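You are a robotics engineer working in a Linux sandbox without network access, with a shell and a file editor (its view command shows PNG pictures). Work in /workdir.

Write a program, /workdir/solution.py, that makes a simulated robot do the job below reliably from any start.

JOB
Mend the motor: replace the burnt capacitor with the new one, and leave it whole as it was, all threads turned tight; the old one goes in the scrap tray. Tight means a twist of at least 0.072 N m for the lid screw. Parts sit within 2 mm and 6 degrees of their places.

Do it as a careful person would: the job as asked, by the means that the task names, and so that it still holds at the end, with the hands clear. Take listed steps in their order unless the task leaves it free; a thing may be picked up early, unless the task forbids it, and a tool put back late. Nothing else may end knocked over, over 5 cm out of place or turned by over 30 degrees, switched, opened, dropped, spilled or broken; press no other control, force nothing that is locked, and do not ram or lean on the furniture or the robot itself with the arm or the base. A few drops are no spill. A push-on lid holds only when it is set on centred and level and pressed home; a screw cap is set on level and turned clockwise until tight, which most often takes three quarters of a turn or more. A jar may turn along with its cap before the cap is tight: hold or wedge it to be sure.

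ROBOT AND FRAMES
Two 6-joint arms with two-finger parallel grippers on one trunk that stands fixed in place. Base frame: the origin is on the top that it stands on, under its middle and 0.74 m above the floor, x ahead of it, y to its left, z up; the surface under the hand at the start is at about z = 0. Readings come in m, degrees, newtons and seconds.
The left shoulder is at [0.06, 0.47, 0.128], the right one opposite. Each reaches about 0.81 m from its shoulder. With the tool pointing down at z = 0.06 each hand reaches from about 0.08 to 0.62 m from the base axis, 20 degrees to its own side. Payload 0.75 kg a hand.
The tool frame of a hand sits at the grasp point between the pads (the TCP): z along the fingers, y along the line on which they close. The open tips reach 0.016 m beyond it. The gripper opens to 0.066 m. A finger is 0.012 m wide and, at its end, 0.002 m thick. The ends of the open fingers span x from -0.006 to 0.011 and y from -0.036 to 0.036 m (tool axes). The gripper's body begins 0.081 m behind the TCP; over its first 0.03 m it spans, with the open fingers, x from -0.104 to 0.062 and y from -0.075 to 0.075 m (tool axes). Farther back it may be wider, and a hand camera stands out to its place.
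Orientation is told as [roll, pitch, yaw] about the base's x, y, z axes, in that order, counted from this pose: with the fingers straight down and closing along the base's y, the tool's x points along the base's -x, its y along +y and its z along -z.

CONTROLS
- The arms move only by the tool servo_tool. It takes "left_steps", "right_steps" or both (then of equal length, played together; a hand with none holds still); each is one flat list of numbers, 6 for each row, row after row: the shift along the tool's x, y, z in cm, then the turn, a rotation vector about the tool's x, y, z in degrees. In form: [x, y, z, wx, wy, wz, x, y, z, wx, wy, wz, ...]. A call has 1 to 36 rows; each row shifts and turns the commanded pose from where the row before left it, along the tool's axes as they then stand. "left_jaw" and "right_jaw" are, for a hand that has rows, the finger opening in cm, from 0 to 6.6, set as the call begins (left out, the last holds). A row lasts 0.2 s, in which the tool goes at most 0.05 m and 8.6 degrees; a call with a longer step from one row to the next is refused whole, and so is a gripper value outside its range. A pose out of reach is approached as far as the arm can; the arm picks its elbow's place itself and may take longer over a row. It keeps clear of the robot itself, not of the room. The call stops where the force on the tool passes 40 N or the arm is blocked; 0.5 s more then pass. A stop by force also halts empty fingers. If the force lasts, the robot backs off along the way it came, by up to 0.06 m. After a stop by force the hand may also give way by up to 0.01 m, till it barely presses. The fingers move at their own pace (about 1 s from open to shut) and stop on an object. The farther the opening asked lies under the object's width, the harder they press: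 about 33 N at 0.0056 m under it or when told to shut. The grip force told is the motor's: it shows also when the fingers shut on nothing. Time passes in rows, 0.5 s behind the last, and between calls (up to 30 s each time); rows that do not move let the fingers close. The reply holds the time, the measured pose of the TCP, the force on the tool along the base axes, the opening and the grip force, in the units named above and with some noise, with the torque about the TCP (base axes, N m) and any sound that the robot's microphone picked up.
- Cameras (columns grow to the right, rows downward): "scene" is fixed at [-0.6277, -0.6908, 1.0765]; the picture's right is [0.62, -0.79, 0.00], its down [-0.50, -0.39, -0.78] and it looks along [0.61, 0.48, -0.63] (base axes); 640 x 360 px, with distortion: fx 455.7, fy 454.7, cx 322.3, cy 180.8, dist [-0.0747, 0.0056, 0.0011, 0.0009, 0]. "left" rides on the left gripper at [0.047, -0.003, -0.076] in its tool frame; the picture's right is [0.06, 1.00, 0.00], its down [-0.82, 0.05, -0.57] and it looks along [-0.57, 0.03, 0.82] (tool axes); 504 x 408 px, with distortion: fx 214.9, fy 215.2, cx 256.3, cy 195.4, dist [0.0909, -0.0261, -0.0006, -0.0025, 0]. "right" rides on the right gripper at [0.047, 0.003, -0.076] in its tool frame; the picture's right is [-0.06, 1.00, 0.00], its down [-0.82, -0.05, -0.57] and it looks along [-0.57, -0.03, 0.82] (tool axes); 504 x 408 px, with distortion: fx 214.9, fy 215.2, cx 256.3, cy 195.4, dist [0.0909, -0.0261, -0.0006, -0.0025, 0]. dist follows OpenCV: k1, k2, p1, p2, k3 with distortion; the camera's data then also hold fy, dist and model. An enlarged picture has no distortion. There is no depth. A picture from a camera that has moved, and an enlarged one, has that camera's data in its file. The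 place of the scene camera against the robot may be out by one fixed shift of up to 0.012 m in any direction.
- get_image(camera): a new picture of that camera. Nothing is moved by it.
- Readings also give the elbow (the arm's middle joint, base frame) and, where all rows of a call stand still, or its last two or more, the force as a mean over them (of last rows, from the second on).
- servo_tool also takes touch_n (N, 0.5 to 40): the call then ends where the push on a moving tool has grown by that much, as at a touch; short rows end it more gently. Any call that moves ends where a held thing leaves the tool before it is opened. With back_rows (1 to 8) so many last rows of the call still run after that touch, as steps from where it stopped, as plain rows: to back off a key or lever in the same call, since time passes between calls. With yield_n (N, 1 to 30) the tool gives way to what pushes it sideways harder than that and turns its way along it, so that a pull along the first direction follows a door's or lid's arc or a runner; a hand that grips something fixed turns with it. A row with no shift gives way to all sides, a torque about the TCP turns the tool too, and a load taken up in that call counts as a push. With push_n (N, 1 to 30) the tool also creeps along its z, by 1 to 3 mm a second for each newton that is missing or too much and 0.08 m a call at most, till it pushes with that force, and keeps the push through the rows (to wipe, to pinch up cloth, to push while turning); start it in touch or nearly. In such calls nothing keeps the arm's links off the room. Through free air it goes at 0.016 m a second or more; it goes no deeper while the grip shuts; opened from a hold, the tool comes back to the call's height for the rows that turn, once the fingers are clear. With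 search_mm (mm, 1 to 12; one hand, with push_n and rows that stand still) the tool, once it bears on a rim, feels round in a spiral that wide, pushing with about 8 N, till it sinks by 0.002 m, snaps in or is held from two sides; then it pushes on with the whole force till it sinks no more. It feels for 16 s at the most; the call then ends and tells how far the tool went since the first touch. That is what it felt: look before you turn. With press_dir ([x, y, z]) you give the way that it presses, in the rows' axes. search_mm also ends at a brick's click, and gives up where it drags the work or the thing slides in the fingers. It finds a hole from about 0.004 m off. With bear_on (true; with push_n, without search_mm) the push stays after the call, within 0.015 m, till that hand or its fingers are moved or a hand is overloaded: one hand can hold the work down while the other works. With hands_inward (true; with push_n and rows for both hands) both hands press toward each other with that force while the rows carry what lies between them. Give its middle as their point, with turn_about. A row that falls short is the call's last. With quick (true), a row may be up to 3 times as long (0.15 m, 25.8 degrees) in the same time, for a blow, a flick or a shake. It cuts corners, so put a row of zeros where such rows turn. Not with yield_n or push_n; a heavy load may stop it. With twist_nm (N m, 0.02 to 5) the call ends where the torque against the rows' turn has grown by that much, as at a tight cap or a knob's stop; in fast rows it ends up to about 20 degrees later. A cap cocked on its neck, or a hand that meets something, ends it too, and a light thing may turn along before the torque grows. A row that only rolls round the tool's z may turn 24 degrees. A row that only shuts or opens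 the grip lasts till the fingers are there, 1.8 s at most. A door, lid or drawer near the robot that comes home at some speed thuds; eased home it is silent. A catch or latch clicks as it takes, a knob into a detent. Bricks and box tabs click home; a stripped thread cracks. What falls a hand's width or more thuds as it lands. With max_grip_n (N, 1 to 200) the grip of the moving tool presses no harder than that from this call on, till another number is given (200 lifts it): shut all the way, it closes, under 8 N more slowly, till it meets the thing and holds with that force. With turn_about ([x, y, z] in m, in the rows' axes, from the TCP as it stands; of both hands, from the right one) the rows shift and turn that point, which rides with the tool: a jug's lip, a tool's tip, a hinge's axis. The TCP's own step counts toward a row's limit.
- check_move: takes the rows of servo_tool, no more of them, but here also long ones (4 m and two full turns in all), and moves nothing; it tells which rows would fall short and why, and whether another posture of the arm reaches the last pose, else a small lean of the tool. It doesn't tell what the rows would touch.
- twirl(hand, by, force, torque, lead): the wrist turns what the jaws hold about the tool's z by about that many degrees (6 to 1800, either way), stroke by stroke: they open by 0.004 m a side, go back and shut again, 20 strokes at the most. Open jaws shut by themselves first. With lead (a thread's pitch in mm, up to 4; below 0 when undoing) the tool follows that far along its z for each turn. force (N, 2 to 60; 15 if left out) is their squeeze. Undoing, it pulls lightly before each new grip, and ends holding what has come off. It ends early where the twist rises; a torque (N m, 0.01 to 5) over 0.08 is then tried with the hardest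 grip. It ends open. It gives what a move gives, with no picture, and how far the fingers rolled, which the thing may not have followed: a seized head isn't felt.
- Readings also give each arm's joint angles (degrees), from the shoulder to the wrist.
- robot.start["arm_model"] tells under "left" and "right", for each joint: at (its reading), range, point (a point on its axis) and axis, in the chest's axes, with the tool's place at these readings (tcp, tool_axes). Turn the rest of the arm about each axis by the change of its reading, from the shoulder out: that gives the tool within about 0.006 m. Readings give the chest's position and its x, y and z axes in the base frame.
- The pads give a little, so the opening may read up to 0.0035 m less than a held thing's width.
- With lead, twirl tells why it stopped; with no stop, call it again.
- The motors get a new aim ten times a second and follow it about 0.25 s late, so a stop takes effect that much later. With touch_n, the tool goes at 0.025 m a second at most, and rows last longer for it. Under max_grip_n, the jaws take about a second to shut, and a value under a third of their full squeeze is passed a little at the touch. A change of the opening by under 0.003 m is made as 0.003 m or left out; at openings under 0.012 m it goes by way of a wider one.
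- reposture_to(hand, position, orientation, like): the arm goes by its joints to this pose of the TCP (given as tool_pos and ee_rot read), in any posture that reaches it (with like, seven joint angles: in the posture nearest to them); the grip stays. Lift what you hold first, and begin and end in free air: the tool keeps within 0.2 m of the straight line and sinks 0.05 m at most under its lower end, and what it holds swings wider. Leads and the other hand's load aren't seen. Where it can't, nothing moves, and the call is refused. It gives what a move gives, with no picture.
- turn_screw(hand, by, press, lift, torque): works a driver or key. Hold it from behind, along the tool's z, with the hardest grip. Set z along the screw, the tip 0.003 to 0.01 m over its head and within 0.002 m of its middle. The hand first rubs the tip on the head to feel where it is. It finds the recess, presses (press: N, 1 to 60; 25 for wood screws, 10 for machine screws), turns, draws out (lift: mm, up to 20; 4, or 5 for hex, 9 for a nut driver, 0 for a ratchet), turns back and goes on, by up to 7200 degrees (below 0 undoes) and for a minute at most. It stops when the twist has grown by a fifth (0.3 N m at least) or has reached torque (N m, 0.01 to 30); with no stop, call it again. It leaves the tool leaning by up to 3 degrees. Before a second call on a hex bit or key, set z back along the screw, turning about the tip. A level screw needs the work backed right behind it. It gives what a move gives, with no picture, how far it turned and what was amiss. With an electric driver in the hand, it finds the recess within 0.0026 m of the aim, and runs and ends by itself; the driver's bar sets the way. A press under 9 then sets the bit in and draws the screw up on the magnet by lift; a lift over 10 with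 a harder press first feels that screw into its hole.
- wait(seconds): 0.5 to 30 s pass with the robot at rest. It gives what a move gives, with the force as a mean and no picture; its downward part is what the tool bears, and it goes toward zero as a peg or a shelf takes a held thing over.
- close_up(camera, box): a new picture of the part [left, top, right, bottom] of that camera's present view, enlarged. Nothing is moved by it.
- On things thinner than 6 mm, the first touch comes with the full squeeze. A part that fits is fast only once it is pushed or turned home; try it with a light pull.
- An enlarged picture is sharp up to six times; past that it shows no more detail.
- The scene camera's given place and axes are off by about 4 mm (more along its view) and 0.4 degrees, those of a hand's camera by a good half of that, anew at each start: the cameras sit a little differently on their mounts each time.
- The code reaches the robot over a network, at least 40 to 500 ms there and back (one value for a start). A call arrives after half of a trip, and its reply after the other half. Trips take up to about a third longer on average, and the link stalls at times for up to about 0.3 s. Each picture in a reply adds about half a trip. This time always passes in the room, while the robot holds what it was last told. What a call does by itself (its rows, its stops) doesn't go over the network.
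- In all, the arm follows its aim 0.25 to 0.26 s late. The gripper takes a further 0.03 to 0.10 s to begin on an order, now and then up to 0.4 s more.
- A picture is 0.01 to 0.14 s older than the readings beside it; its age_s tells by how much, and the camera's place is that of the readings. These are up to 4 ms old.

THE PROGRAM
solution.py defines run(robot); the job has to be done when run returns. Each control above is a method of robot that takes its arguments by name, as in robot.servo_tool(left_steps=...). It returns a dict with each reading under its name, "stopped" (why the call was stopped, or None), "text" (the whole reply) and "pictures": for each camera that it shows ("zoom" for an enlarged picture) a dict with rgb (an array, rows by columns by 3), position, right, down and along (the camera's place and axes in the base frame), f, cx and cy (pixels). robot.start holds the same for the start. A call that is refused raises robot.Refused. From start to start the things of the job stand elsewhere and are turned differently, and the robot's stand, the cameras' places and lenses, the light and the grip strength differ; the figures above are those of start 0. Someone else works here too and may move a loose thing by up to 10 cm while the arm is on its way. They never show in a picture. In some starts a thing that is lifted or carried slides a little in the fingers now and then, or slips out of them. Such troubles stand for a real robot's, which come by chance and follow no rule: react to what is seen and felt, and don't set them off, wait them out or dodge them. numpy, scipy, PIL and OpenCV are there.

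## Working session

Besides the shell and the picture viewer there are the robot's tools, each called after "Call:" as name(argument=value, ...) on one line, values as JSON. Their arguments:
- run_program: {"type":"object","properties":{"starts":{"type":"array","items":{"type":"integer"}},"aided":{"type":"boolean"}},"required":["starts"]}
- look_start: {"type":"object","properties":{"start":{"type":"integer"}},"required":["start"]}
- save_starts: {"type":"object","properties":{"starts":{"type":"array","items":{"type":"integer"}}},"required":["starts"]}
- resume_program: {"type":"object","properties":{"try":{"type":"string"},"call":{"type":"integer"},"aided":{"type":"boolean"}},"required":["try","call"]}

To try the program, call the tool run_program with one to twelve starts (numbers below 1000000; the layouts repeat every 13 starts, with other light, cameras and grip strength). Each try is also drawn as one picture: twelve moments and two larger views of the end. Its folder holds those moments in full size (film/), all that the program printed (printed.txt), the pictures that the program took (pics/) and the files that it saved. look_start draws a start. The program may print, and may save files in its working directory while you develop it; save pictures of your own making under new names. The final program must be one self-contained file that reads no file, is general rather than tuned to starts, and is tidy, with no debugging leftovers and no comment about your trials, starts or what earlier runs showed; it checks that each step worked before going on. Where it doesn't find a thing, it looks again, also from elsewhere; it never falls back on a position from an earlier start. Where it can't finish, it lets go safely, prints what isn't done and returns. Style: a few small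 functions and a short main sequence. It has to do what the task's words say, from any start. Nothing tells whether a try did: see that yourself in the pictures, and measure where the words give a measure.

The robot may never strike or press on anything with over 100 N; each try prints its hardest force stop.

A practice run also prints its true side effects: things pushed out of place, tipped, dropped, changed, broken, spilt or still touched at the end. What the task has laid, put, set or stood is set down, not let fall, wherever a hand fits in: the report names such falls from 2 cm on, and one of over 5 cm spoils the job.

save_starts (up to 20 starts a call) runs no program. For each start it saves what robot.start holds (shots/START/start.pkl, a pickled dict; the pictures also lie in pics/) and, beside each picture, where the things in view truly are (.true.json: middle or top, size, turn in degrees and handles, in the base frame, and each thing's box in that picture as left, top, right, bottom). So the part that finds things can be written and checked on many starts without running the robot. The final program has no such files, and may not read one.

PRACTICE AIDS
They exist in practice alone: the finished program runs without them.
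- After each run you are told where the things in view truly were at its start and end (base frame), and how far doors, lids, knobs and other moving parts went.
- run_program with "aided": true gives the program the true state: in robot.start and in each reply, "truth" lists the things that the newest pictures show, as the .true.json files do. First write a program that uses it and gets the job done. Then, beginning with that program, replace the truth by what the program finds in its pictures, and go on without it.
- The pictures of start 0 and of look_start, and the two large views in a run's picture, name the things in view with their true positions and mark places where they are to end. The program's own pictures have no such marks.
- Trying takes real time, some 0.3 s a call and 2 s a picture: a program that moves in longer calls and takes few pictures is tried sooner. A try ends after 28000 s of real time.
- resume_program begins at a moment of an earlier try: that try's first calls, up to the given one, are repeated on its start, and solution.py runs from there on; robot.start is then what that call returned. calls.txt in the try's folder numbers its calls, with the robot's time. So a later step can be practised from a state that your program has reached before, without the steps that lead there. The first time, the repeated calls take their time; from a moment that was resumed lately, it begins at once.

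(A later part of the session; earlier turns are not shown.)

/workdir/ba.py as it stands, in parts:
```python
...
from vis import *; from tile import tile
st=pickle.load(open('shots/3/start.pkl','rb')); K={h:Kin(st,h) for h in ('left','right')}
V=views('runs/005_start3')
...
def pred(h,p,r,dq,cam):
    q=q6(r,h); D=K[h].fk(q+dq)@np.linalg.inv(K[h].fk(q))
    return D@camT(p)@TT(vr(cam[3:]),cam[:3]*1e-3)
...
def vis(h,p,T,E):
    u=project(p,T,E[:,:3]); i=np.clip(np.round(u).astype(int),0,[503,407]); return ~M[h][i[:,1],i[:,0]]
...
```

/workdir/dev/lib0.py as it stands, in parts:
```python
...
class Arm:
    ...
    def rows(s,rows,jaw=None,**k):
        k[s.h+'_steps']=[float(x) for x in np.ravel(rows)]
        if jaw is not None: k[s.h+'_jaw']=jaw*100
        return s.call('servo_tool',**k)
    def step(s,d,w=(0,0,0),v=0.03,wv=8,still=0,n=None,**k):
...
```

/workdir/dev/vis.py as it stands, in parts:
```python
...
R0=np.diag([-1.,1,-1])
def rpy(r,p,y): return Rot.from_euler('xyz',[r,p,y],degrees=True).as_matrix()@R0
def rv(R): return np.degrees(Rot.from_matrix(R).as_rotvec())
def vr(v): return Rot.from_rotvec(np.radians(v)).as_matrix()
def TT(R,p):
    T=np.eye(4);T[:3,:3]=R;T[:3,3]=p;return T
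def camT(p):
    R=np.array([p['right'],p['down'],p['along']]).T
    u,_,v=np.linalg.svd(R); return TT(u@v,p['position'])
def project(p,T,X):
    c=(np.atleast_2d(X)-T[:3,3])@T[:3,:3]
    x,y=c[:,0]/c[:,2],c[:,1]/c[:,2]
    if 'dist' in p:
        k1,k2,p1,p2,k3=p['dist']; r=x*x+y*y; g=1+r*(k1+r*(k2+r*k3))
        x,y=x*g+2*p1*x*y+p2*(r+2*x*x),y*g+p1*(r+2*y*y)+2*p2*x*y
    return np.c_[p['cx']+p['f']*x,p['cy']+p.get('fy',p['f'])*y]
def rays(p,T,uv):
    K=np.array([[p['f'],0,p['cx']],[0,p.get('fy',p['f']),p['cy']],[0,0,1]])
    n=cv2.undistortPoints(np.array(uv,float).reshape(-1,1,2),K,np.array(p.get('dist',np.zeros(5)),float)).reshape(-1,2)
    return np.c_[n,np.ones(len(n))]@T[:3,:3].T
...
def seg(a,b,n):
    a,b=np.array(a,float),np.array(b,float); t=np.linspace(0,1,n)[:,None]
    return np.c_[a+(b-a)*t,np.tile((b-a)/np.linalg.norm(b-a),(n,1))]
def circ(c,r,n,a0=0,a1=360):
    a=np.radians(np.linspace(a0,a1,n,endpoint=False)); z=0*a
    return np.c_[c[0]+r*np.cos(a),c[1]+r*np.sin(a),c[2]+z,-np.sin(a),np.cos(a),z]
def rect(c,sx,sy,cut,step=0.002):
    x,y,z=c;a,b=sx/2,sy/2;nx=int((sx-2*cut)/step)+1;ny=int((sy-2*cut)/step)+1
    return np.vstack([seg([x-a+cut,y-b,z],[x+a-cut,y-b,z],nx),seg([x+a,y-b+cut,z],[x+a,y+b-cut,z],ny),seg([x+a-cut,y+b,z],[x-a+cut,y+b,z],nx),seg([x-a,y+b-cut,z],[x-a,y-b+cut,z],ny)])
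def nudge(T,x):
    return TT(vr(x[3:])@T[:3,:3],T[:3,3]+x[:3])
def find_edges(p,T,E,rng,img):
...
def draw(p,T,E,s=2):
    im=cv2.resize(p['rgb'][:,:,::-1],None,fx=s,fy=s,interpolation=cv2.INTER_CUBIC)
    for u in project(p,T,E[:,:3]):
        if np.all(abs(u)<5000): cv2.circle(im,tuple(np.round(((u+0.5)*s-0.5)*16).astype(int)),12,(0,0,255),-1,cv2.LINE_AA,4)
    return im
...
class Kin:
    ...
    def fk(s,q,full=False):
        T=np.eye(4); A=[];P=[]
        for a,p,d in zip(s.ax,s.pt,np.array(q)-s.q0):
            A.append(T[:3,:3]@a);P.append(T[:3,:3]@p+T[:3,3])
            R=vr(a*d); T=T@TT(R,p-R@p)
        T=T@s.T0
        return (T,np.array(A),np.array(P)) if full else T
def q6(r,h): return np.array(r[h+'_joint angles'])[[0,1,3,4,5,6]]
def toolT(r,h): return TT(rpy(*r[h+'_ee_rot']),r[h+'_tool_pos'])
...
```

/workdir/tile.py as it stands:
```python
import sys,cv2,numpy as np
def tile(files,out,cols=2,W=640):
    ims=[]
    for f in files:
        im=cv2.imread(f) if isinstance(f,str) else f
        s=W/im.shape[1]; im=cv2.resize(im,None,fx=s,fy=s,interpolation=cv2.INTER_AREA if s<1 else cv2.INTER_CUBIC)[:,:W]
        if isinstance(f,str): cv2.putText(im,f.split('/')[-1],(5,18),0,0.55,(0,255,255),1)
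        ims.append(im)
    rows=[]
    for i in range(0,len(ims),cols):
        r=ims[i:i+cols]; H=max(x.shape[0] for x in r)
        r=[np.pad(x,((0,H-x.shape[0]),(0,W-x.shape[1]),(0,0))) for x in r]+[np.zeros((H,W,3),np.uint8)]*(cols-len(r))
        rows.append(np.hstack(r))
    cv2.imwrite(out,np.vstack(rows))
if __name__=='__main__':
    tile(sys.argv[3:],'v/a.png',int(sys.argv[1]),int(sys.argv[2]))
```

View /workdir/v/a.png

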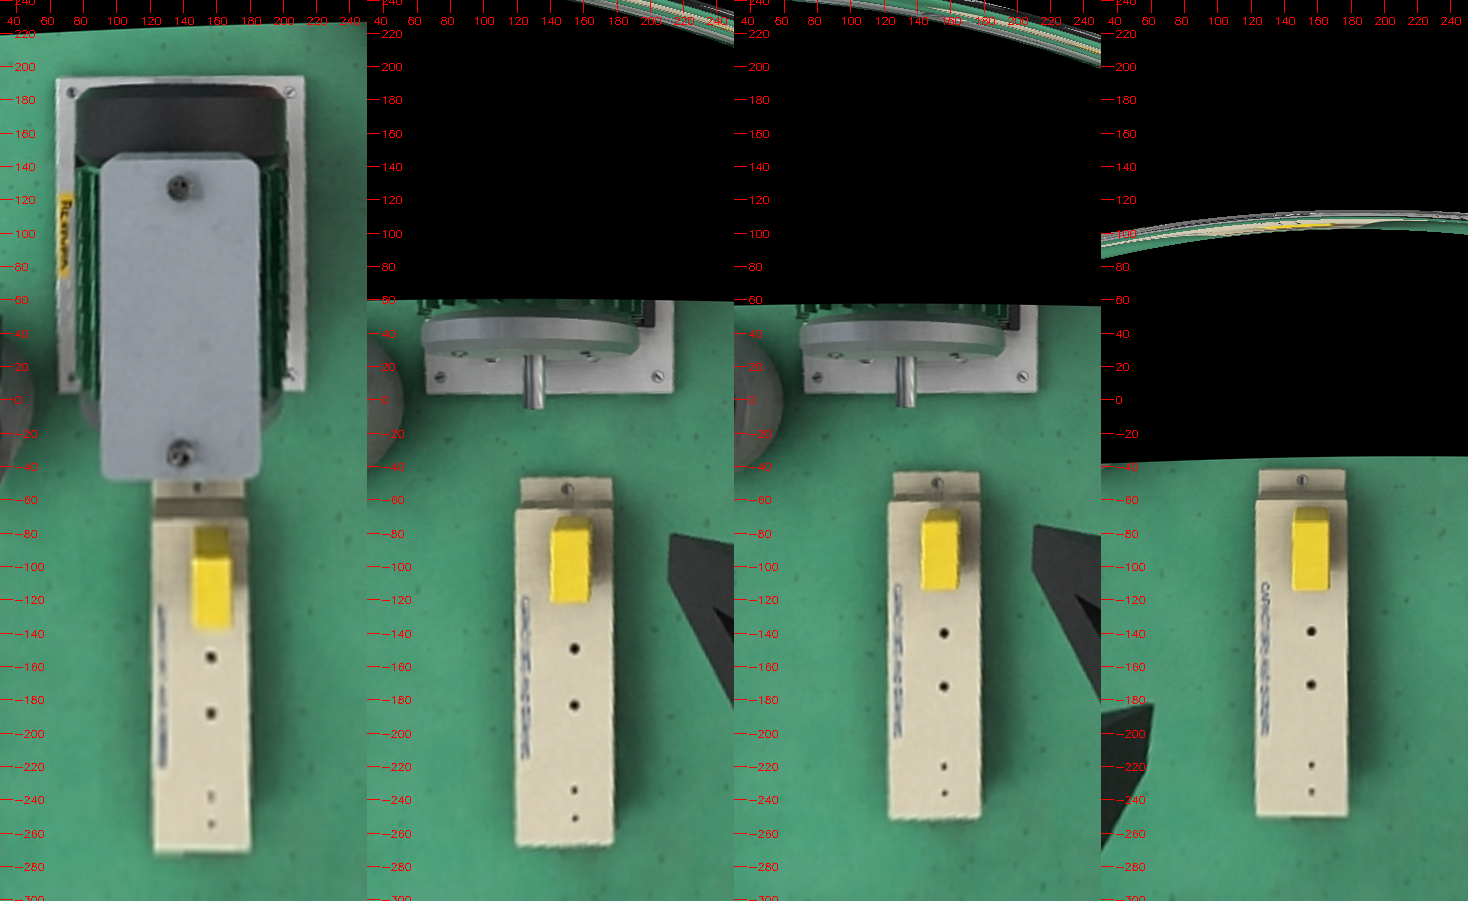

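```bash
cd /workdir; cat > ba2.py <<'E'
from ba import *
x=np.load('dev/xl.npy')
def model(g):
    g=g*1e-3
    px0,px1,py0,py1,pz,rx0,rx1,ry0,ry1,rz,hx,h1,h2,hr,lx,ly=g
    return np.vstack([rect([0.14,0.1,0.162],lx,ly,0.007,0.003) [:0],
        seg([.14-lx/2,.051,.162],[.14-lx/2,.149,.162],40),seg([.14+lx/2,.051,.162],[.14+lx/2,.149,.162],40),seg([.119,.1-ly/2,.162],[.161,.1-ly/2,.162],20),seg([.119,.1+ly/2,.162],[.161,.1+ly/2,.162],20),
        seg([px0,py0+.004,pz],[px0,py1-.004,pz],50),seg([px1,py0+.004,pz],[px1,py1-.004,pz],50),seg([px0+.004,py0,pz],[px1-.004,py0,pz],40),seg([px0+.004,py1,pz],[px1-.004,py1,pz],40),
        seg([rx0,ry0+.004,rz],[rx0,ry1-.004,rz],50),seg([rx1,ry0+.004,rz],[rx1,ry1-.004,rz],50),seg([rx0+.004,ry0,rz],[rx1-.004,ry0,rz],20),seg([rx0+.004,ry1,rz],[rx1-.004,ry1,rz],20),
        circ([hx,h1,rz],hr,12),circ([hx,h2,rz],hr,12)])
def hidden(T,X,lo,hi):
    o=T[:3,3]; d=X-o; t0=(np.array(lo)-o)/d; t1=(np.array(hi)-o)/d
    a=np.minimum(t0,t1).max(1); b=np.maximum(t0,t1).min(1); return (a<b)&(a<0.97)&(b>0)
def seen(T,E):
    X=E[:,:3]; low=X[:,2]<0.1
    hid=hidden(T,X,[.11,.042,.12],[.17,.158,.163])|hidden(T,X,[.084,.022,.04],[.196,.19,.105])|hidden(T,X,[.1,.022,.01],[.18,.19,.125])|hidden(T,X,[.144,-.104,.028],[.168,-.062,.052])
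    # silhouette only: skip top edges whose side wall faces the camera
    return ~(hid&low)&(((X-T[:3,3])@T[:3,2])>0.6*np.linalg.norm(X-T[:3,3],axis=1))
g=np.array([65,215,5,195,8,123.5,177.5,-246,-59,28,156,-138,-170,2.4,56,112.])
if __name__=='__main__':
  N=14; d=np.zeros((N,6)); g0=g.copy()
  def cam(i,x,d): return pred('left',V[i][2],V[i][3],x[:6]+d[i],x[6:])
  for rng in (4,3,2,2):
    E=model(g); ob=[]
    for i in range(N):
        p=V[i][2]; T=cam(i,x,d); q,n,ok=find_edges(p,T,E,rng,p['rgb'].astype('f4')); ok&=vis('left',p,T,E)&seen(T,E); ob.append((p,q[ok],n[ok],ok))
    def res(z):
        x=z[:12];g=z[12:28];d=z[28:].reshape(N,6);E=model(g)
        return np.concatenate([((project(p,cam(i,x,d),E[ok,:3])-q)*n).sum(1) for i,(p,q,n,ok) in enumerate(ob)]+[x[:6]*.1,x[6:9]*.1,x[9:]*1,d.ravel()*4,(g-g0)*.02])
    o=least_squares(res,np.r_[x,g,d.ravel()],loss='cauchy',f_scale=rng/6,max_nfev=8); x=o.x[:12];g=o.x[12:28];d=o.x[28:].reshape(N,6)
    print(x,g,np.median(abs(o.fun)),np.percentile(abs(o.fun),90))
  print(d.round(2)); np.save('dev/xl2.npy',x)
  E=model(g); tile([draw(V[i][2],cam(i,x,d),E[seen(cam(i,x,d),E)]) for i in (1,10)]+[V[i][2]['rgb'][:,:,::-1] for i in (33,39)],'v/a.png',2,700)
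E
time python3 ba2.py
```

```text
[ 0.513   1.0326 -0.4627 -2.7139  1.487  -2.0053  1.3216  4.2991 -1.5633 -0.0588  0.1412  0.225 ] [  65.0084  214.9142    4.9282  194.9553    7.9637  123.2561  177.6051 -246.0526  -59.0002   27.9353  156.0393 -137.9407 -169.9227    2.3602   55.9631
  111.9706] 0.1524222036277476 0.5069604820230816
[ 0.5418  1.1477 -0.454  -2.7984  1.5245 -1.8859  0.938   4.1711 -1.8313 -0.2833  0.0898  0.3149] [  65.4766  214.3494    5.5957  194.4613    7.5127  122.441   177.6258 -248.4466  -58.7457   26.4787  156.2027 -136.5037 -167.9556    2.502    55.7551
  111.6678] 0.09091733814040595 0.3434629630015586
[ 0.44    1.1763 -0.5963 -2.6752  1.5815 -2.1888  0.6184  4.1663 -1.5101 -0.092   0.1721  0.1226] [  64.445   214.6608    5.0688  194.8464    5.4473  121.9593  177.5329 -250.6422  -59.9437   23.8067  155.7138 -139.2812 -171.3187    2.4793   55.7574
  111.7215] 0.06923606639265481 0.2161006969854111
[ 0.4438  1.196  -0.6294 -2.6765  1.6139 -2.1925  0.6094  4.1495 -1.5181 -0.0736  0.1753  0.1232] [  64.3712  214.7057    5.0442  194.955     5.2593  121.9301  177.5497 -250.7928  -60.0344   23.5403  155.7168 -139.4185 -171.4543    2.4736   55.7626
  111.7472] 0.06789326988951438 0.20334841724713815
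[[ 0.04 -0.03  0.08 -0.01 -0.05 -0.01]
 [-0.07  0.02  0.05 -0.05 -0.04 -0.02]
 [-0.04 -0.02 -0.02 -0.02  0.09  0.04]
 [-0.03 -0.02 -0.1   0.03  0.06  0.  ]
 [-0.03  0.04 -0.05  0.04  0.04 -0.01]
 [ 0.02  0.07  0.01 -0.02 -0.08 -0.01]
 [-0.15  0.15  0.03  0.05 -0.07 -0.18]
 [ 0.08 -0.01 -0.01 -0.13  0.03  0.01]
 [-0.07  0.09  0.02  0.04 -0.04 -0.09]
 [ 0.03  0.   -0.04  0.01 -0.01 -0.  ]
 [ 0.02 -0.09 -0.01 -0.04  0.13 -0.02]
 [ 0.02 -0.06  0.    0.01  0.2   0.03]
 [ 0.03 -0.09 -0.01  0.05  0.04  0.05]
 [ 0.24  0.02  0.03 -0.16 -0.06  0.05]]
real	0m10.837s
user	0m13.710s
sys	0m0.072s
```

View /workdir/v/a.png

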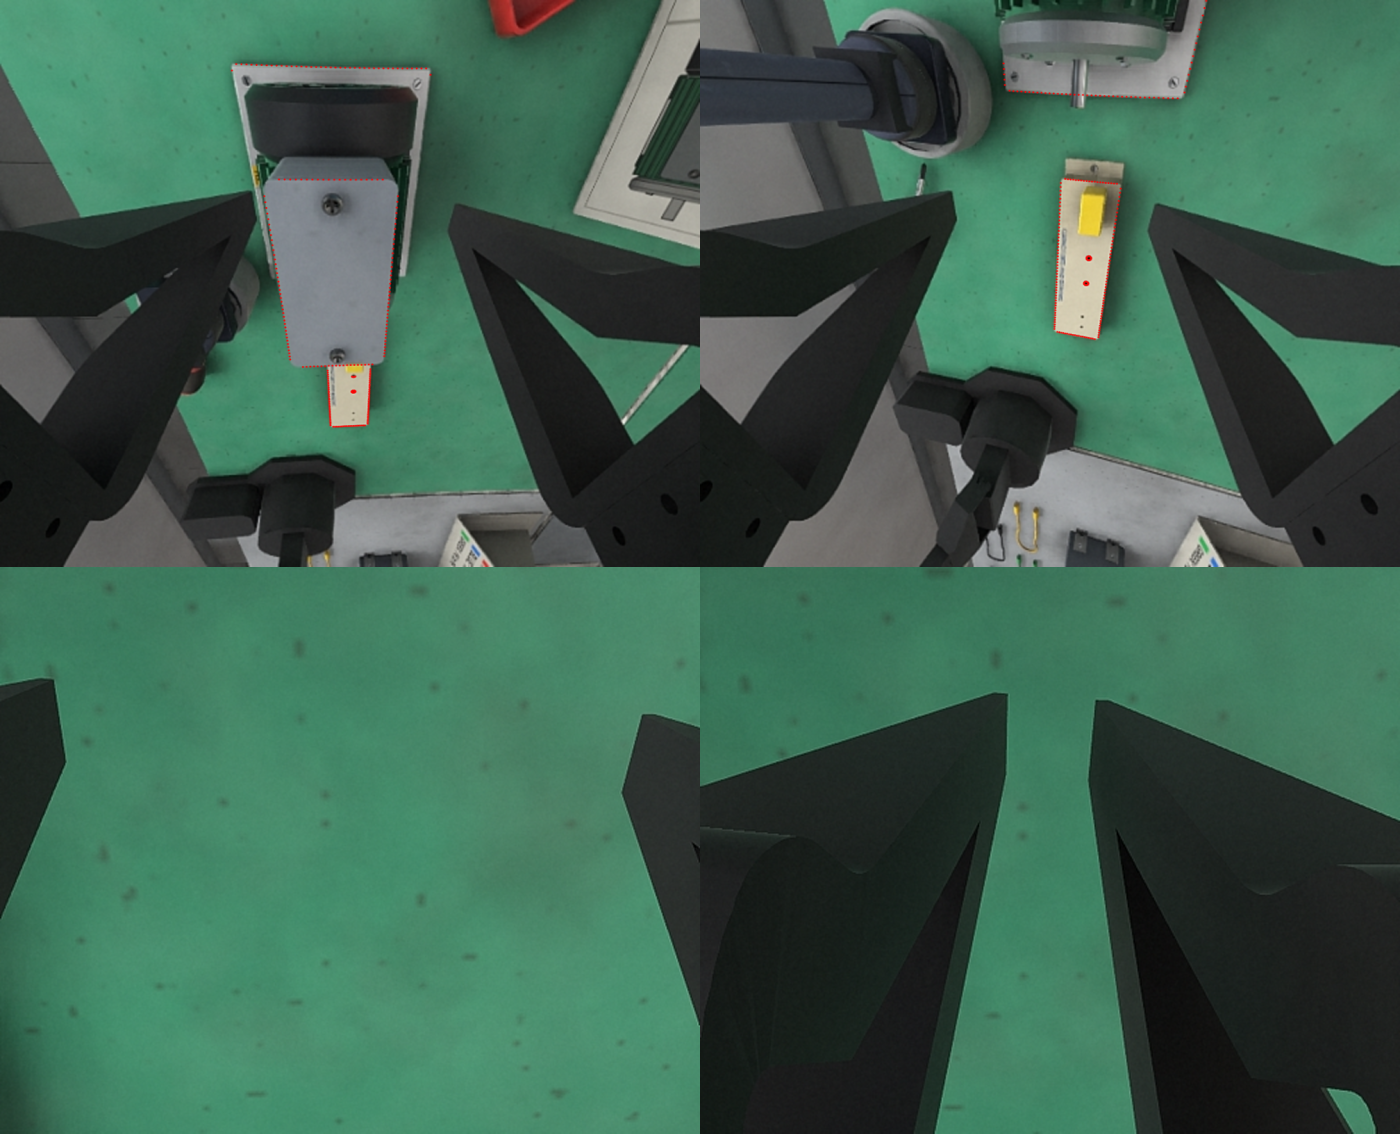

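```bash
cd /workdir; cat > t.py <<'E'
from ba import *
x=np.load('dev/xl2.npy')
for h in ('left','right'):
    C=[np.linalg.inv(toolT(r,h))@camT(p) for hh,c,p,r in V if hh==h]
    print(h,np.mean([c[:3,3] for c in C],0)*1000,Rot.from_matrix([c[:3,:3] for c in C]).mean().as_matrix())
    if h=='left': C0=TT(Rot.from_matrix([c[:3,:3] for c in C]).mean().as_matrix(),np.mean([c[:3,3] for c in C],0))
C=C0@TT(vr(x[9:]),x[6:9]*1e-3); print(C)
for i in (33,35,37,39):
    h,c,p,r=V[i]; w=r['left_gripper_width']; im=p['rgb'].astype('f4'); g=im[...,1]-(im[...,0]+im[...,2])/2
    m=cv2.resize(g,None,fx=4,fy=4,interpolation=cv2.INTER_LINEAR)<32
    cs,_=cv2.findContours(m.astype('u1'),cv2.RETR_EXTERNAL,cv2.CHAIN_APPROX_NONE)
    for cc in sorted(cs,key=len)[-2:]:
        a=(cv2.approxPolyDP(cc,4,True).reshape(-1,2)+.5)/4-.5
        a=a[(a[:,0]>3)&(a[:,0]<500)&(a[:,1]<300)]
        if not len(a): continue
        d=rays(p,C,a); sg=np.sign(a[:,0].mean()-250); X=C[:3,3]+d*((sg*w/2-C[1,3])/d[:,1])[:,None]
        Z=C[:3,3]+d*((0.016-C[2,3])/d[:,2])[:,None]
        print(w,sg,[(tuple(u.round(0).tolist()),(xx*1000).round(1).tolist(),(zz*1000).round(1).tolist()) for u,xx,zz in zip(a,X,Z)])
ims=[]
for s in (0,1,2,4,5,6,7,8):
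    d=pickle.load(open(f'shots/{s}/start.pkl','rb')); p=d['pictures']['left']; print(s,p['f'],p['cx'],p['cy'],p['dist'],(np.linalg.inv(toolT(d,'left'))@camT(p))[:3].round(4).tolist())
    ims.append(p['rgb'][100:220,140:370,::-1])
tile(ims,'v/a.png',4,340)
E
python3 t.py
```

```text
left [ 47.5084  -2.5885 -75.5272] [[ 0.0603 -0.8168 -0.5738]
 [ 0.9982  0.0486  0.0356]
 [-0.0012 -0.5749  0.8182]]
right [ 46.9546   3.635  -75.4841] [[-0.0595 -0.8158 -0.5753]
 [ 0.9982 -0.0482 -0.0348]
 [ 0.0006 -0.5763  0.8172]]
[[ 0.0603 -0.8162 -0.5747  0.045 ]
 [ 0.9982  0.0464  0.0388 -0.0018]
 [-0.0049 -0.576   0.8175 -0.0792]
 [ 0.      0.      0.      1.    ]]
0.066 -1.0 [((37.0, 79.0), [7.8, -33.0, 16.7], [8.1, -32.8, 16.0]), ((47.0, 141.0), [-3.0, -33.0, 17.2], [-2.3, -32.6, 16.0]), ((39.0, 82.0), [7.1, -33.0, 17.4], [7.6, -32.6, 16.0])]
0.066 1.0 [((463.0, 105.0), [8.7, 33.0, 13.4], [7.7, 34.0, 16.0]), ((460.0, 110.0), [7.7, 33.0, 14.1], [6.9, 33.7, 16.0]), ((447.0, 162.0), [-1.4, 33.0, 14.0], [-2.4, 33.8, 16.0]), ((472.0, 105.0), [10.1, 33.0, 10.0], [7.8, 35.4, 16.0])]
0.04 1.0 [((376.0, 100.0), [7.9, 20.0, 15.8], [7.8, 20.1, 16.0]), ((374.0, 103.0), [6.8, 20.0, 16.9], [7.2, 19.8, 16.0]), ((377.0, 105.0), [7.6, 20.0, 14.5], [7.0, 20.4, 16.0]), ((377.0, 110.0), [7.1, 20.0, 13.7], [6.1, 20.5, 16.0]), ((370.0, 151.0), [-0.1, 20.0, 13.9], [-1.1, 20.5, 16.0]), ((369.0, 161.0), [-1.4, 20.0, 12.7], [-3.0, 20.8, 16.0]), ((394.0, 102.0), [12.0, 20.0, 4.9], [7.7, 22.9, 16.0]), ((385.0, 100.0), [10.3, 20.0, 9.8], [7.8, 21.5, 16.0]), ((378.0, 101.0), [8.2, 20.0, 14.4], [7.6, 20.4, 16.0])]
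0.04 -1.0 [((123.0, 85.0), [7.1, -20.0, 18.0], [7.9, -19.6, 16.0]), ((111.0, 84.0), [10.6, -20.0, 9.2], [7.9, -21.4, 16.0]), ((128.0, 146.0), [-4.0, -20.0, 18.9], [-2.5, -19.5, 16.0]), ((124.0, 88.0), [6.2, -20.0, 19.1], [7.4, -19.4, 16.0])]
0.02 1.0 [((317.0, 97.0), [9.6, 10.0, 11.1], [7.6, 10.6, 16.0]), ((309.0, 156.0), [-0.3, 10.0, 11.6], [-2.5, 10.6, 16.0]), ((327.0, 97.0), [13.7, 10.0, 0.8], [7.7, 12.2, 16.0])]
0.02 -1.0 [((188.0, 89.0), [5.5, -10.0, 21.8], [7.8, -9.5, 16.0]), ((176.0, 89.0), [13.5, -10.0, 1.5], [7.8, -11.5, 16.0]), ((189.0, 149.0), [-6.5, -10.0, 24.0], [-2.4, -9.4, 16.0])]
0.01 -1.0 [((220.0, 91.0), [1.6, -5.0, 32.1], [7.9, -4.5, 16.0]), ((210.0, 90.0), [17.7, -5.0, -9.2], [7.9, -6.1, 16.0]), ((220.0, 151.0), [-15.5, -5.0, 41.8], [-2.6, -4.3, 16.0]), ((221.0, 100.0), [-3.9, -5.0, 41.1], [6.3, -4.3, 16.0])]
0.01 1.0 [((284.0, 96.0), [10.4, 5.0, 8.9], [7.6, 5.5, 16.0]), ((279.0, 154.0), [0.9, 5.0, 9.4], [-2.5, 5.5, 16.0]), ((296.0, 96.0), [17.3, 5.0, -8.4], [7.7, 7.4, 16.0])]
0 214.9 256.3 195.4 [ 0.0909 -0.0261 -0.0006 -0.0025  0.    ] [[0.0604, -0.8168, -0.5738, 0.0477], [0.9982, 0.0506, 0.0329, -0.003], [0.0022, -0.5747, 0.8183, -0.0763]]
1 214.9 256.3 195.4 [ 0.0909 -0.0261 -0.0006 -0.0025  0.    ] [[0.0586, -0.8164, -0.5746, 0.0462], [0.9983, 0.0478, 0.0339, -0.0028], [-0.0002, -0.5756, 0.8178, -0.0762]]
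2 214.9 256.3 195.4 [ 0.0909 -0.0261 -0.0006 -0.0025  0.    ] [[0.0589, -0.8166, -0.5742, 0.0472], [0.9983, 0.0477, 0.0346, -0.0031], [-0.0009, -0.5753, 0.818, -0.0761]]
4 214.9 256.3 195.4 [ 0.0909 -0.0261 -0.0006 -0.0025  0.    ] [[0.0593, -0.8166, -0.5741, 0.047], [0.9982, 0.0491, 0.0332, -0.0035], [0.0011, -0.5751, 0.8181, -0.0762]]
5 214.9 256.3 195.4 [ 0.0909 -0.0261 -0.0006 -0.0025  0.    ] [[0.0591, -0.8167, -0.574, 0.0471], [0.9983, 0.0486, 0.0336, -0.0019], [0.0005, -0.575, 0.8182, -0.0762]]
6 214.9 256.3 195.4 [ 0.0909 -0.0261 -0.0006 -0.0025  0.    ] [[0.0601, -0.8166, -0.574, 0.0476], [0.9982, 0.0489, 0.035, -0.003], [-0.0005, -0.5751, 0.8181, -0.0761]]
7 214.9 256.3 195.4 [ 0.0909 -0.0261 -0.0006 -0.0025  0.    ] [[0.0604, -0.8174, -0.5729, 0.0476], [0.9982, 0.0493, 0.0348, -0.0027], [-0.0002, -0.574, 0.8189, -0.0761]]
8 214.9 256.3 195.4 [ 0.0909 -0.0261 -0.0006 -0.0025  0.    ] [[0.061, -0.8162, -0.5746, 0.0473], [0.9981, 0.0491, 0.0362, -0.0036], [-0.0013, -0.5757, 0.8177, -0.0762]]
```

View /workdir/v/a.png

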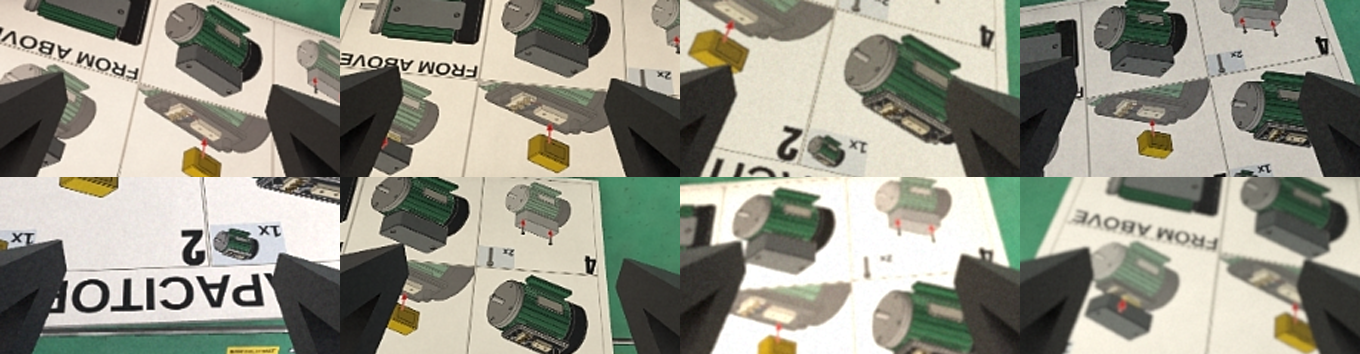

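```bash
cd /workdir; cat >> dev/vis.py <<'E'
def ik(K,T,q):
    q=np.array(q,float)
    for _ in range(20):
        F,A,P=K.fk(q,True); J=np.vstack([np.cross(A,F[:3,3]-P).T,A.T])
        e=np.r_[T[:3,3]-F[:3,3],np.radians(rv(T[:3,:3]@F[:3,:3].T))]
        q+=np.degrees(np.linalg.solve(J.T@J+1e-6*np.eye(6),J.T@e))
        if abs(e).max()<1e-6: break
    return q
def jac(K,q):
    F,A,P=K.fk(q,True); return np.vstack([np.cross(A,F[:3,3]-P).T,A.T])
E
cat > t.py <<'E'
import sys; sys.path.insert(0,'dev')
from vis import *
import matplotlib; matplotlib.use('Agg'); import matplotlib.pyplot as plt
st=pickle.load(open('shots/3/start.pkl','rb')); K=Kin(st,'left')
log=pickle.load(open('runs/004_start3/log.pkl','rb'))
C=toolT(st,'left'); Q=[];QC=[];TAU=[]
for n,k,r in log:
    if n!='servo_tool': continue
    for row in np.reshape(k['left_steps'],(-1,6)): C=C@TT(vr(row[3:]),row[:3]/100)
    q=ik(K,toolT(r,'left'),q6(r,'left')); Q.append(q); QC.append(ik(K,C,q)); TAU.append(jac(K,q).T@np.r_[r['left_force'],r['left_ft_torque']])
Q=np.array(Q);QC=np.array(QC);TAU=np.array(TAU)
f,a=plt.subplots(6,2,figsize=(12,10))
for j in range(6):
    a[j,0].plot(Q[4:,j],'.-');a[j,0].plot(QC[4:,j],'.-'); a[j,1].plot((QC-Q)[:,j],TAU[:,j],'.')
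plt.tight_layout();plt.savefig('v/a.png',dpi=90)
E
python3 t.py
```

```text
Traceback (most recent call last):
  File "/workdir/t.py", line 3, in <module>
    import matplotlib; matplotlib.use('Agg'); import matplotlib.pyplot as plt
    ^^^^^^^^^^^^^^^^^
ModuleNotFoundError: No module named 'matplotlib'
```

View /workdir/v/a.png

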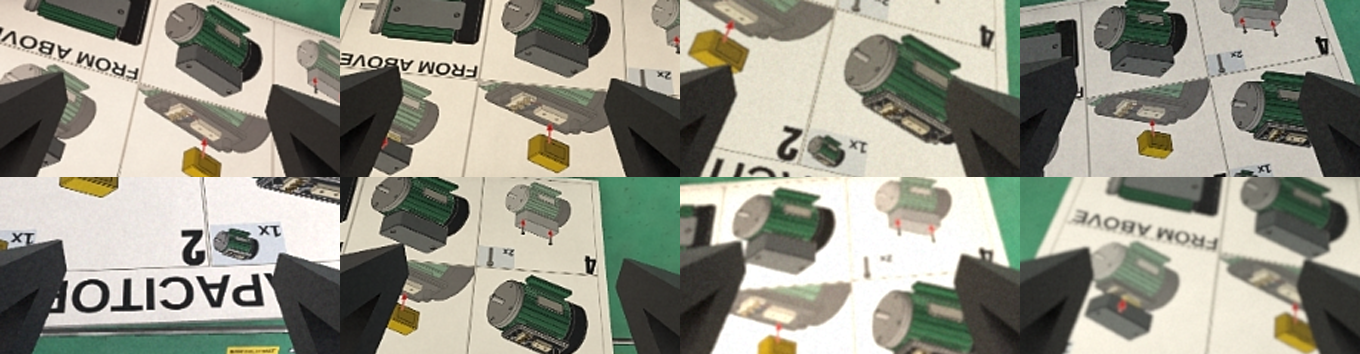

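```bash
cd /workdir; cat > plot.py <<'E'
import cv2,numpy as np
def plot(series,W=560,H=150,line=True,title=''):
    im=np.full((H,W,3),255,np.uint8); series=[(np.arange(len(s)),np.array(s)) if not isinstance(s,tuple) else s for s in series]
    xs=np.concatenate([s[0] for s in series]); ys=np.concatenate([s[1] for s in series]); x0,x1,y0,y1=xs.min(),xs.max()+1e-9,ys.min(),ys.max()+1e-9
    for (x,y),c in zip(series,[(200,0,0),(0,0,220),(0,150,0),(0,150,200)]):
        P=np.c_[50+(x-x0)/(x1-x0)*(W-60),H-16-(y-y0)/(y1-y0)*(H-24)].astype(int)
        if line: cv2.polylines(im,[P],False,c,1)
        for q in P: cv2.circle(im,tuple(q),2,c,-1)
    for t,q in (('%.2f'%y1,(0,12)),('%.2f'%y0,(0,H-16)),('%.2f'%x0,(45,H-2)),('%.2f'%x1,(W-45,H-2)),(title,(W//2,H-2))): cv2.putText(im,t,q,0,0.38,(0,0,0))
    return im
E
sed -i '/matplotlib/d;/^f,a=/,$d' t.py; cat >> t.py <<'E'
from plot import *
cv2.imwrite('v/a.png',np.vstack([np.hstack([plot([Q[4:,j],QC[4:,j]]),plot([((QC-Q)[:,j],TAU[:,j])],line=False)]) for j in range(6)]))
E
python3 t.py
```

```text
(no output)
```

View /workdir/v/a.png

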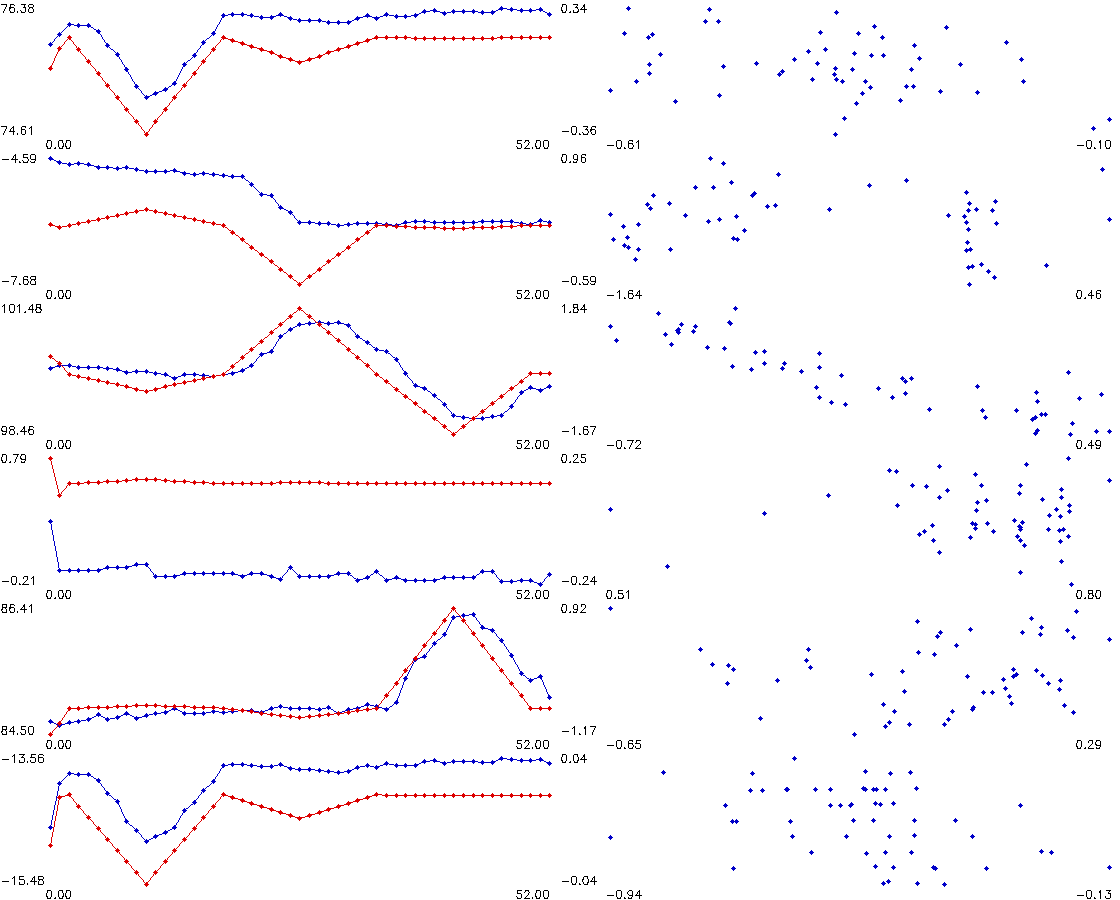

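```bash
cd /workdir; cat > dev/lib1.py <<'E'
LOG=[]
PLAY=np.array([0.17,0.7,0.45,0.2,0.22,0.2])
class Arm:
    def __init__(s,robot,h,start=None):
        s.r=robot; s.h=h; s.last=robot.start; s.K=Kin(start or robot.start,h); s.off=np.zeros(6); s.side=np.zeros(6); s.play=PLAY.copy(); s.C=None
    @property
    def q(s): return ik(s.K,toolT(s.last,s.h),q6(s.last,s.h))
    @property
    def T(s): return s.K.fk(s.q+s.off)
    @property
    def F(s): return np.array(s.last[s.h+'_force'])
    @property
    def w(s): return s.last[s.h+'_gripper_width']
    def call(s,name,**k):
        r=getattr(s.r,name)(**k); LOG.append((name,k,r))
        if s.h+'_tool_pos' in r: s.last=r
        return r
    def show(s,tag=''):
        l=s.last;h=s.h;T=s.T
        print(tag,'#%d'%len(LOG),'t',l['t'],(T[:3,3]*1000).round(1),Rot.from_matrix(T[:3,:3]@R0).as_euler('xyz',degrees=True).round(1),'F',l[h+'_force'],'Tz',l[h+'_ft_torque'][2],'w',l[h+'_gripper_width'],l[h+'_grasp_force'],s.note())
    def note(s): return ' | '.join(x for x in s.last['text'].split('\n') if not x.startswith(('left_','right_','chest','t:','left joints','right joints')))
    def rows(s,rows,jaw=None,**k):
        k[s.h+'_steps']=[float(x) for x in np.ravel(rows)]
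        if jaw is not None: k[s.h+'_jaw']=jaw*100
        return s.call('servo_tool',**k)
    def move(s,T,v=0.03,wv=6,still=0,dead=0.02,**k):
        q=s.q; T0=s.K.fk(q+s.off); d=T[:3,3]-T0[:3,3]; w=rv(T[:3,:3]@T0[:3,:3].T)
        n=int(np.clip(np.ceil(max(np.linalg.norm(d)/v,np.linalg.norm(w)/wv)),1,36-still))
        C=s.K.fk(q+s.side*s.play); rows=[]
        for i in range(1,n+1):
            qn=ik(s.K,nudge(T0,np.r_[d,w]*i/n),q+s.off)-s.off
            s.side=np.where(abs(qn-q)>dead/n,np.sign(qn-q),s.side); q=qn
            Cn=s.K.fk(q+s.side*s.play); D=np.linalg.inv(C)@Cn; C=Cn
            rows.append(np.r_[D[:3,3]*100,rv(D[:3,:3])])
        return s.rows(rows+[np.zeros(6)]*still,**k)
    def err(s,T):
        N=s.T; return np.linalg.norm(T[:3,3]-N[:3,3]),np.linalg.norm(rv(T[:3,:3]@N[:3,:3].T))
    def place(s,T,tol=0.0003,n=8,**k):
        for i in range(n):
            s.move(T,dead=0.04,**k); e=s.err(T)
            if e[0]<tol and e[1]<0.5: break
        return i+1,e
    def jaw(s,w,**k): return s.rows(np.zeros(6),jaw=w,**k)
    def pic(s): return s.call('get_image',camera=s.h)['pictures'][s.h]
    def zoom(s,box,cam=None): return s.call('close_up',camera=cam or s.h,box=[int(b) for b in box])['pictures']['zoom']
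def down(x,y,z,yaw=-90,roll=0,pitch=0): return TT(rpy(roll,pitch,yaw),[x,y,z])
def thing(r,name): return [t for t in r['truth'] if t['name']==name]
def dump(): pickle.dump(LOG,open('log.pkl','wb'))
E
python3 - <<'E'
import pickle
st=pickle.load(open('/workdir/shots/3/start.pkl','rb'))
open('/workdir/dev/s3.py','w').write('START=%r\nOFF=[0.4438,1.196,-0.6294,-2.6765,1.6139,-2.1925]\n'%{k:st[k] for k in ('arm_model','chest position')})
E
cat > dev/e.py <<'E'
def run(robot):
  try:
    L=Arm(robot,'left',START); L.off=np.array(OFF); y0=0.1
    L.move(down(0.14,y0+0.12,0.33)); 
    L.move(down(0.14,y0+0.046,0.22),jaw=0.018)
    for z in (0.2,0.19,0.184,0.1795):
        for i in range(4):
            L.move(down(0.14,y0+0.046,z),v=0.005,dead=0.04); L.show(z)
    L.zoom([206,100,306,200])
    L.call('twirl',hand='left',by=-360,force=30,lead=-0.7); L.show('twirl')
    L.zoom([206,100,306,200])
    L.call('twirl',hand='left',by=-720,force=30,lead=-0.7); L.show('twirl')
    L.zoom([206,100,306,200]); print(thing(LOG[-1][2],'lid screw'))
  finally: dump()
E
cat dev/vis.py dev/lib1.py dev/s3.py dev/e.py > solution.py
```

```text
(no output)
```

Call:
run_program(starts=[3], aided=true)

```text
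start 3: the program ran to its end; ended at 143 s after 23 calls; force stops 0; side effects: none; picture: runs/006_start3/film.png
truly, at the start (base frame, m): terminal box lid middle [0.14, 0.1, 0.142], turned -90.0 degrees; new capacitor middle [0.156, -0.083, 0.034], turned -90.0 degrees; scrap top [0.273, 0.29, 0.004], turned -59.0 degrees; leaflet middle [0.469, 0.287, 0.133], turned -89.0 degrees; scrap tray middle [0.273, 0.29, 0.015], turned -59.0 degrees; returned motor middle [0.14, 0.092, 0.072], turned -90.0 degrees
truly, at the end (base frame, m): terminal box lid middle [0.14, 0.1, 0.142], turned -90.0 degrees; new capacitor middle [0.156, -0.083, 0.034], turned -90.0 degrees; lid screw middle [0.14, 0.146, 0.151], turned -120.0 degrees; scrap top [0.273, 0.29, 0.004], turned -59.0 degrees; returned motor middle [0.14, 0.092, 0.072], turned -90.0 degrees; scrap tray middle [0.273, 0.29, 0.015], turned -59.0 degrees; leaflet middle [0.469, 0.287, 0.133], turned -89.0 degrees; stubby screwdriver middle [-0.044, -0.109, 0.017], turned 71.0 degrees
0.2 #3 t 6.6 [140.6 145.6 199.8] [  0.3   0.2 -90.1] F [1.0, -1.0, 3.1] Tz -0.01 w 0.0181 0.0 
0.2 #4 t 7.3 [140.  145.6 197.6] [ -0.1   0.2 -90.1] F [0.5, -2.4, -0.3] Tz 0.07 w 0.0181 0.1 
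0.2 #5 t 8.1 [140.1 146.5 198.6] [  0.2   0.3 -90.1] F [0.4, -0.4, -2.6] Tz 0.05 w 0.0181 0.1 
0.2 #6 t 8.8 [139.9 145.7 200.8] [ -0.1   0.1 -89.8] F [0.3, -0.6, -2.1] Tz -0.01 w 0.0181 0.0 
0.19 #7 t 10.0 [141.6 146.1 189.9] [ -0.   -0.3 -90. ] F [-1.3, -2.0, 2.2] Tz 0.0 w 0.0181 0.1 
0.19 #8 t 10.8 [138.8 146.  191.4] [  0.3  -0.  -90. ] F [-0.7, 3.8, -1.6] Tz 0.02 w 0.0181 0.0 
0.19 #9 t 11.5 [139.5 145.8 190.4] [ -0.   -0.2 -90. ] F [-0.5, 0.7, 1.3] Tz 0.0 w 0.0181 0.1 
0.19 #10 t 12.3 [141.3 146.4 189.7] [  0.    0.1 -90.1] F [-0.8, 3.0, -1.4] Tz 0.04 w 0.0181 0.2 
0.184 #11 t 13.2 [138.7 144.8 184.8] [ -0.4   0.1 -90.1] F [0.0, -0.2, 1.9] Tz -0.06 w 0.0181 0.0 
0.184 #12 t 14.0 [140.6 146.4 180.7] [  0.    0.4 -89.7] F [0.6, -4.4, 1.1] Tz 0.01 w 0.0181 0.0 
0.184 #13 t 14.8 [140.  146.3 183.9] [  0.    0.3 -90. ] F [0.1, 0.0, -2.7] Tz 0.0 w 0.0181 0.1 
0.184 #14 t 15.5 [139.7 145.4 184.5] [ -0.2  -0.3 -90.1] F [-0.1, -6.0, 2.1] Tz -0.04 w 0.0181 0.1 
0.1795 #15 t 16.4 [140.4 146.5 180.6] [  0.4  -0.1 -90.1] F [0.9, -0.9, 1.4] Tz -0.04 w 0.0181 0.0 
0.1795 #16 t 17.2 [140.4 145.9 181. ] [  0.1  -0.3 -90.1] F [-1.8, 3.7, -1.7] Tz 0.01 w 0.0181 0.0 
0.1795 #17 t 18.0 [138.7 145.7 180.1] [ -0.1   0.1 -89.6] F [0.0, 4.9, -2.2] Tz -0.02 w 0.0181 0.1 
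0.1795 #18 t 18.7 [141.2 147.  179.5] [  0.2   0.2 -90.2] F [0.7, -3.6, 0.7] Tz 0.02 w 0.0181 0.1 
twirl #20 t 70.3 [138.9 145.4 178.5] [  0.6  -1.3 -78.2] F [-0.5, -0.4, -1.1] Tz 0.01 w 0.0656 0.2 fingers rolled: -360.0 | strokes: 4
twirl #22 t 142.4 [138.7 147.3 179.2] [-0.7  1.  80. ] F [-0.3, -0.4, 0.5] Tz 0.0 w 0.066 0.0 fingers rolled: -690.0 | strokes: 5
[{'name': 'lid screw', 'centre': [0.14, 0.146, 0.151], 'size': [0.009, 0.009, 0.034], 'yaw': -120.0, 'tilt': 0, 'foot_top_z': [0.134, 0.168]}]
```

```bash
cd /workdir; python3 tile.py 3 420 runs/006_start3/pics/*zoom.png
```

```text
(no output)
```

View /workdir/v/a.png

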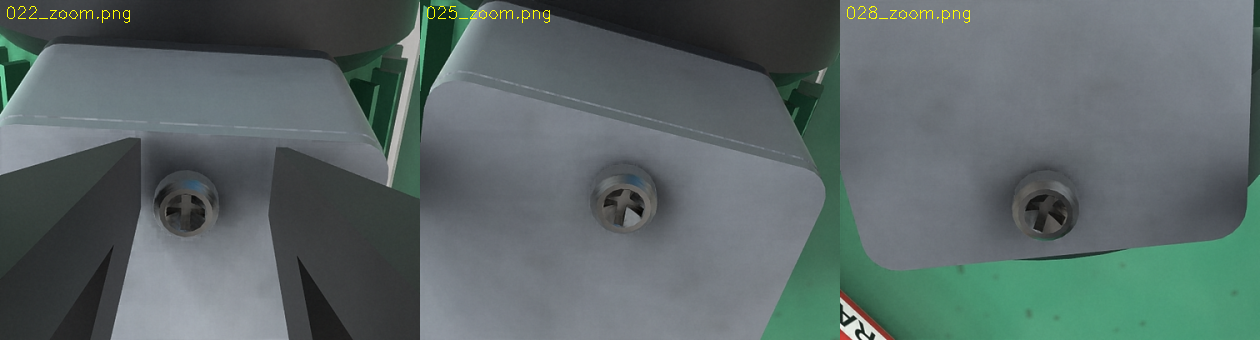

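```bash
cd /workdir; cat > dev/e.py <<'E'
def roll(a,dz=0,pre=0):
    n=int(np.ceil(abs(a)/23.9)); return [np.zeros(6)]*pre+[np.array([0,0,dz*100/n,0,0,a/n])]*n
def run(robot):
  try:
    L=Arm(robot,'left',START); L.off=np.array(OFF); y0=0.1
    L.call('wait',seconds=0.5)
    L.rows(roll(300),jaw=0.018); L.show('back')
    for k in range(9):
        L.rows(roll(-300,0,4),jaw=0); L.show('turn')
        L.rows(roll(300,0,3),jaw=0.017); 
        L.rows([0,0,-0.067,0,0,0]); L.show('back')
        print([(t['centre'],t['yaw'],t['tilt'],t['foot_top_z']) for t in thing(L.call('close_up',camera='left',box=[206,100,306,200]),'lid screw')])
  finally: dump()
E
cat dev/vis.py dev/lib1.py dev/s3.py dev/e.py > solution.py
```

```text
(no output)
```

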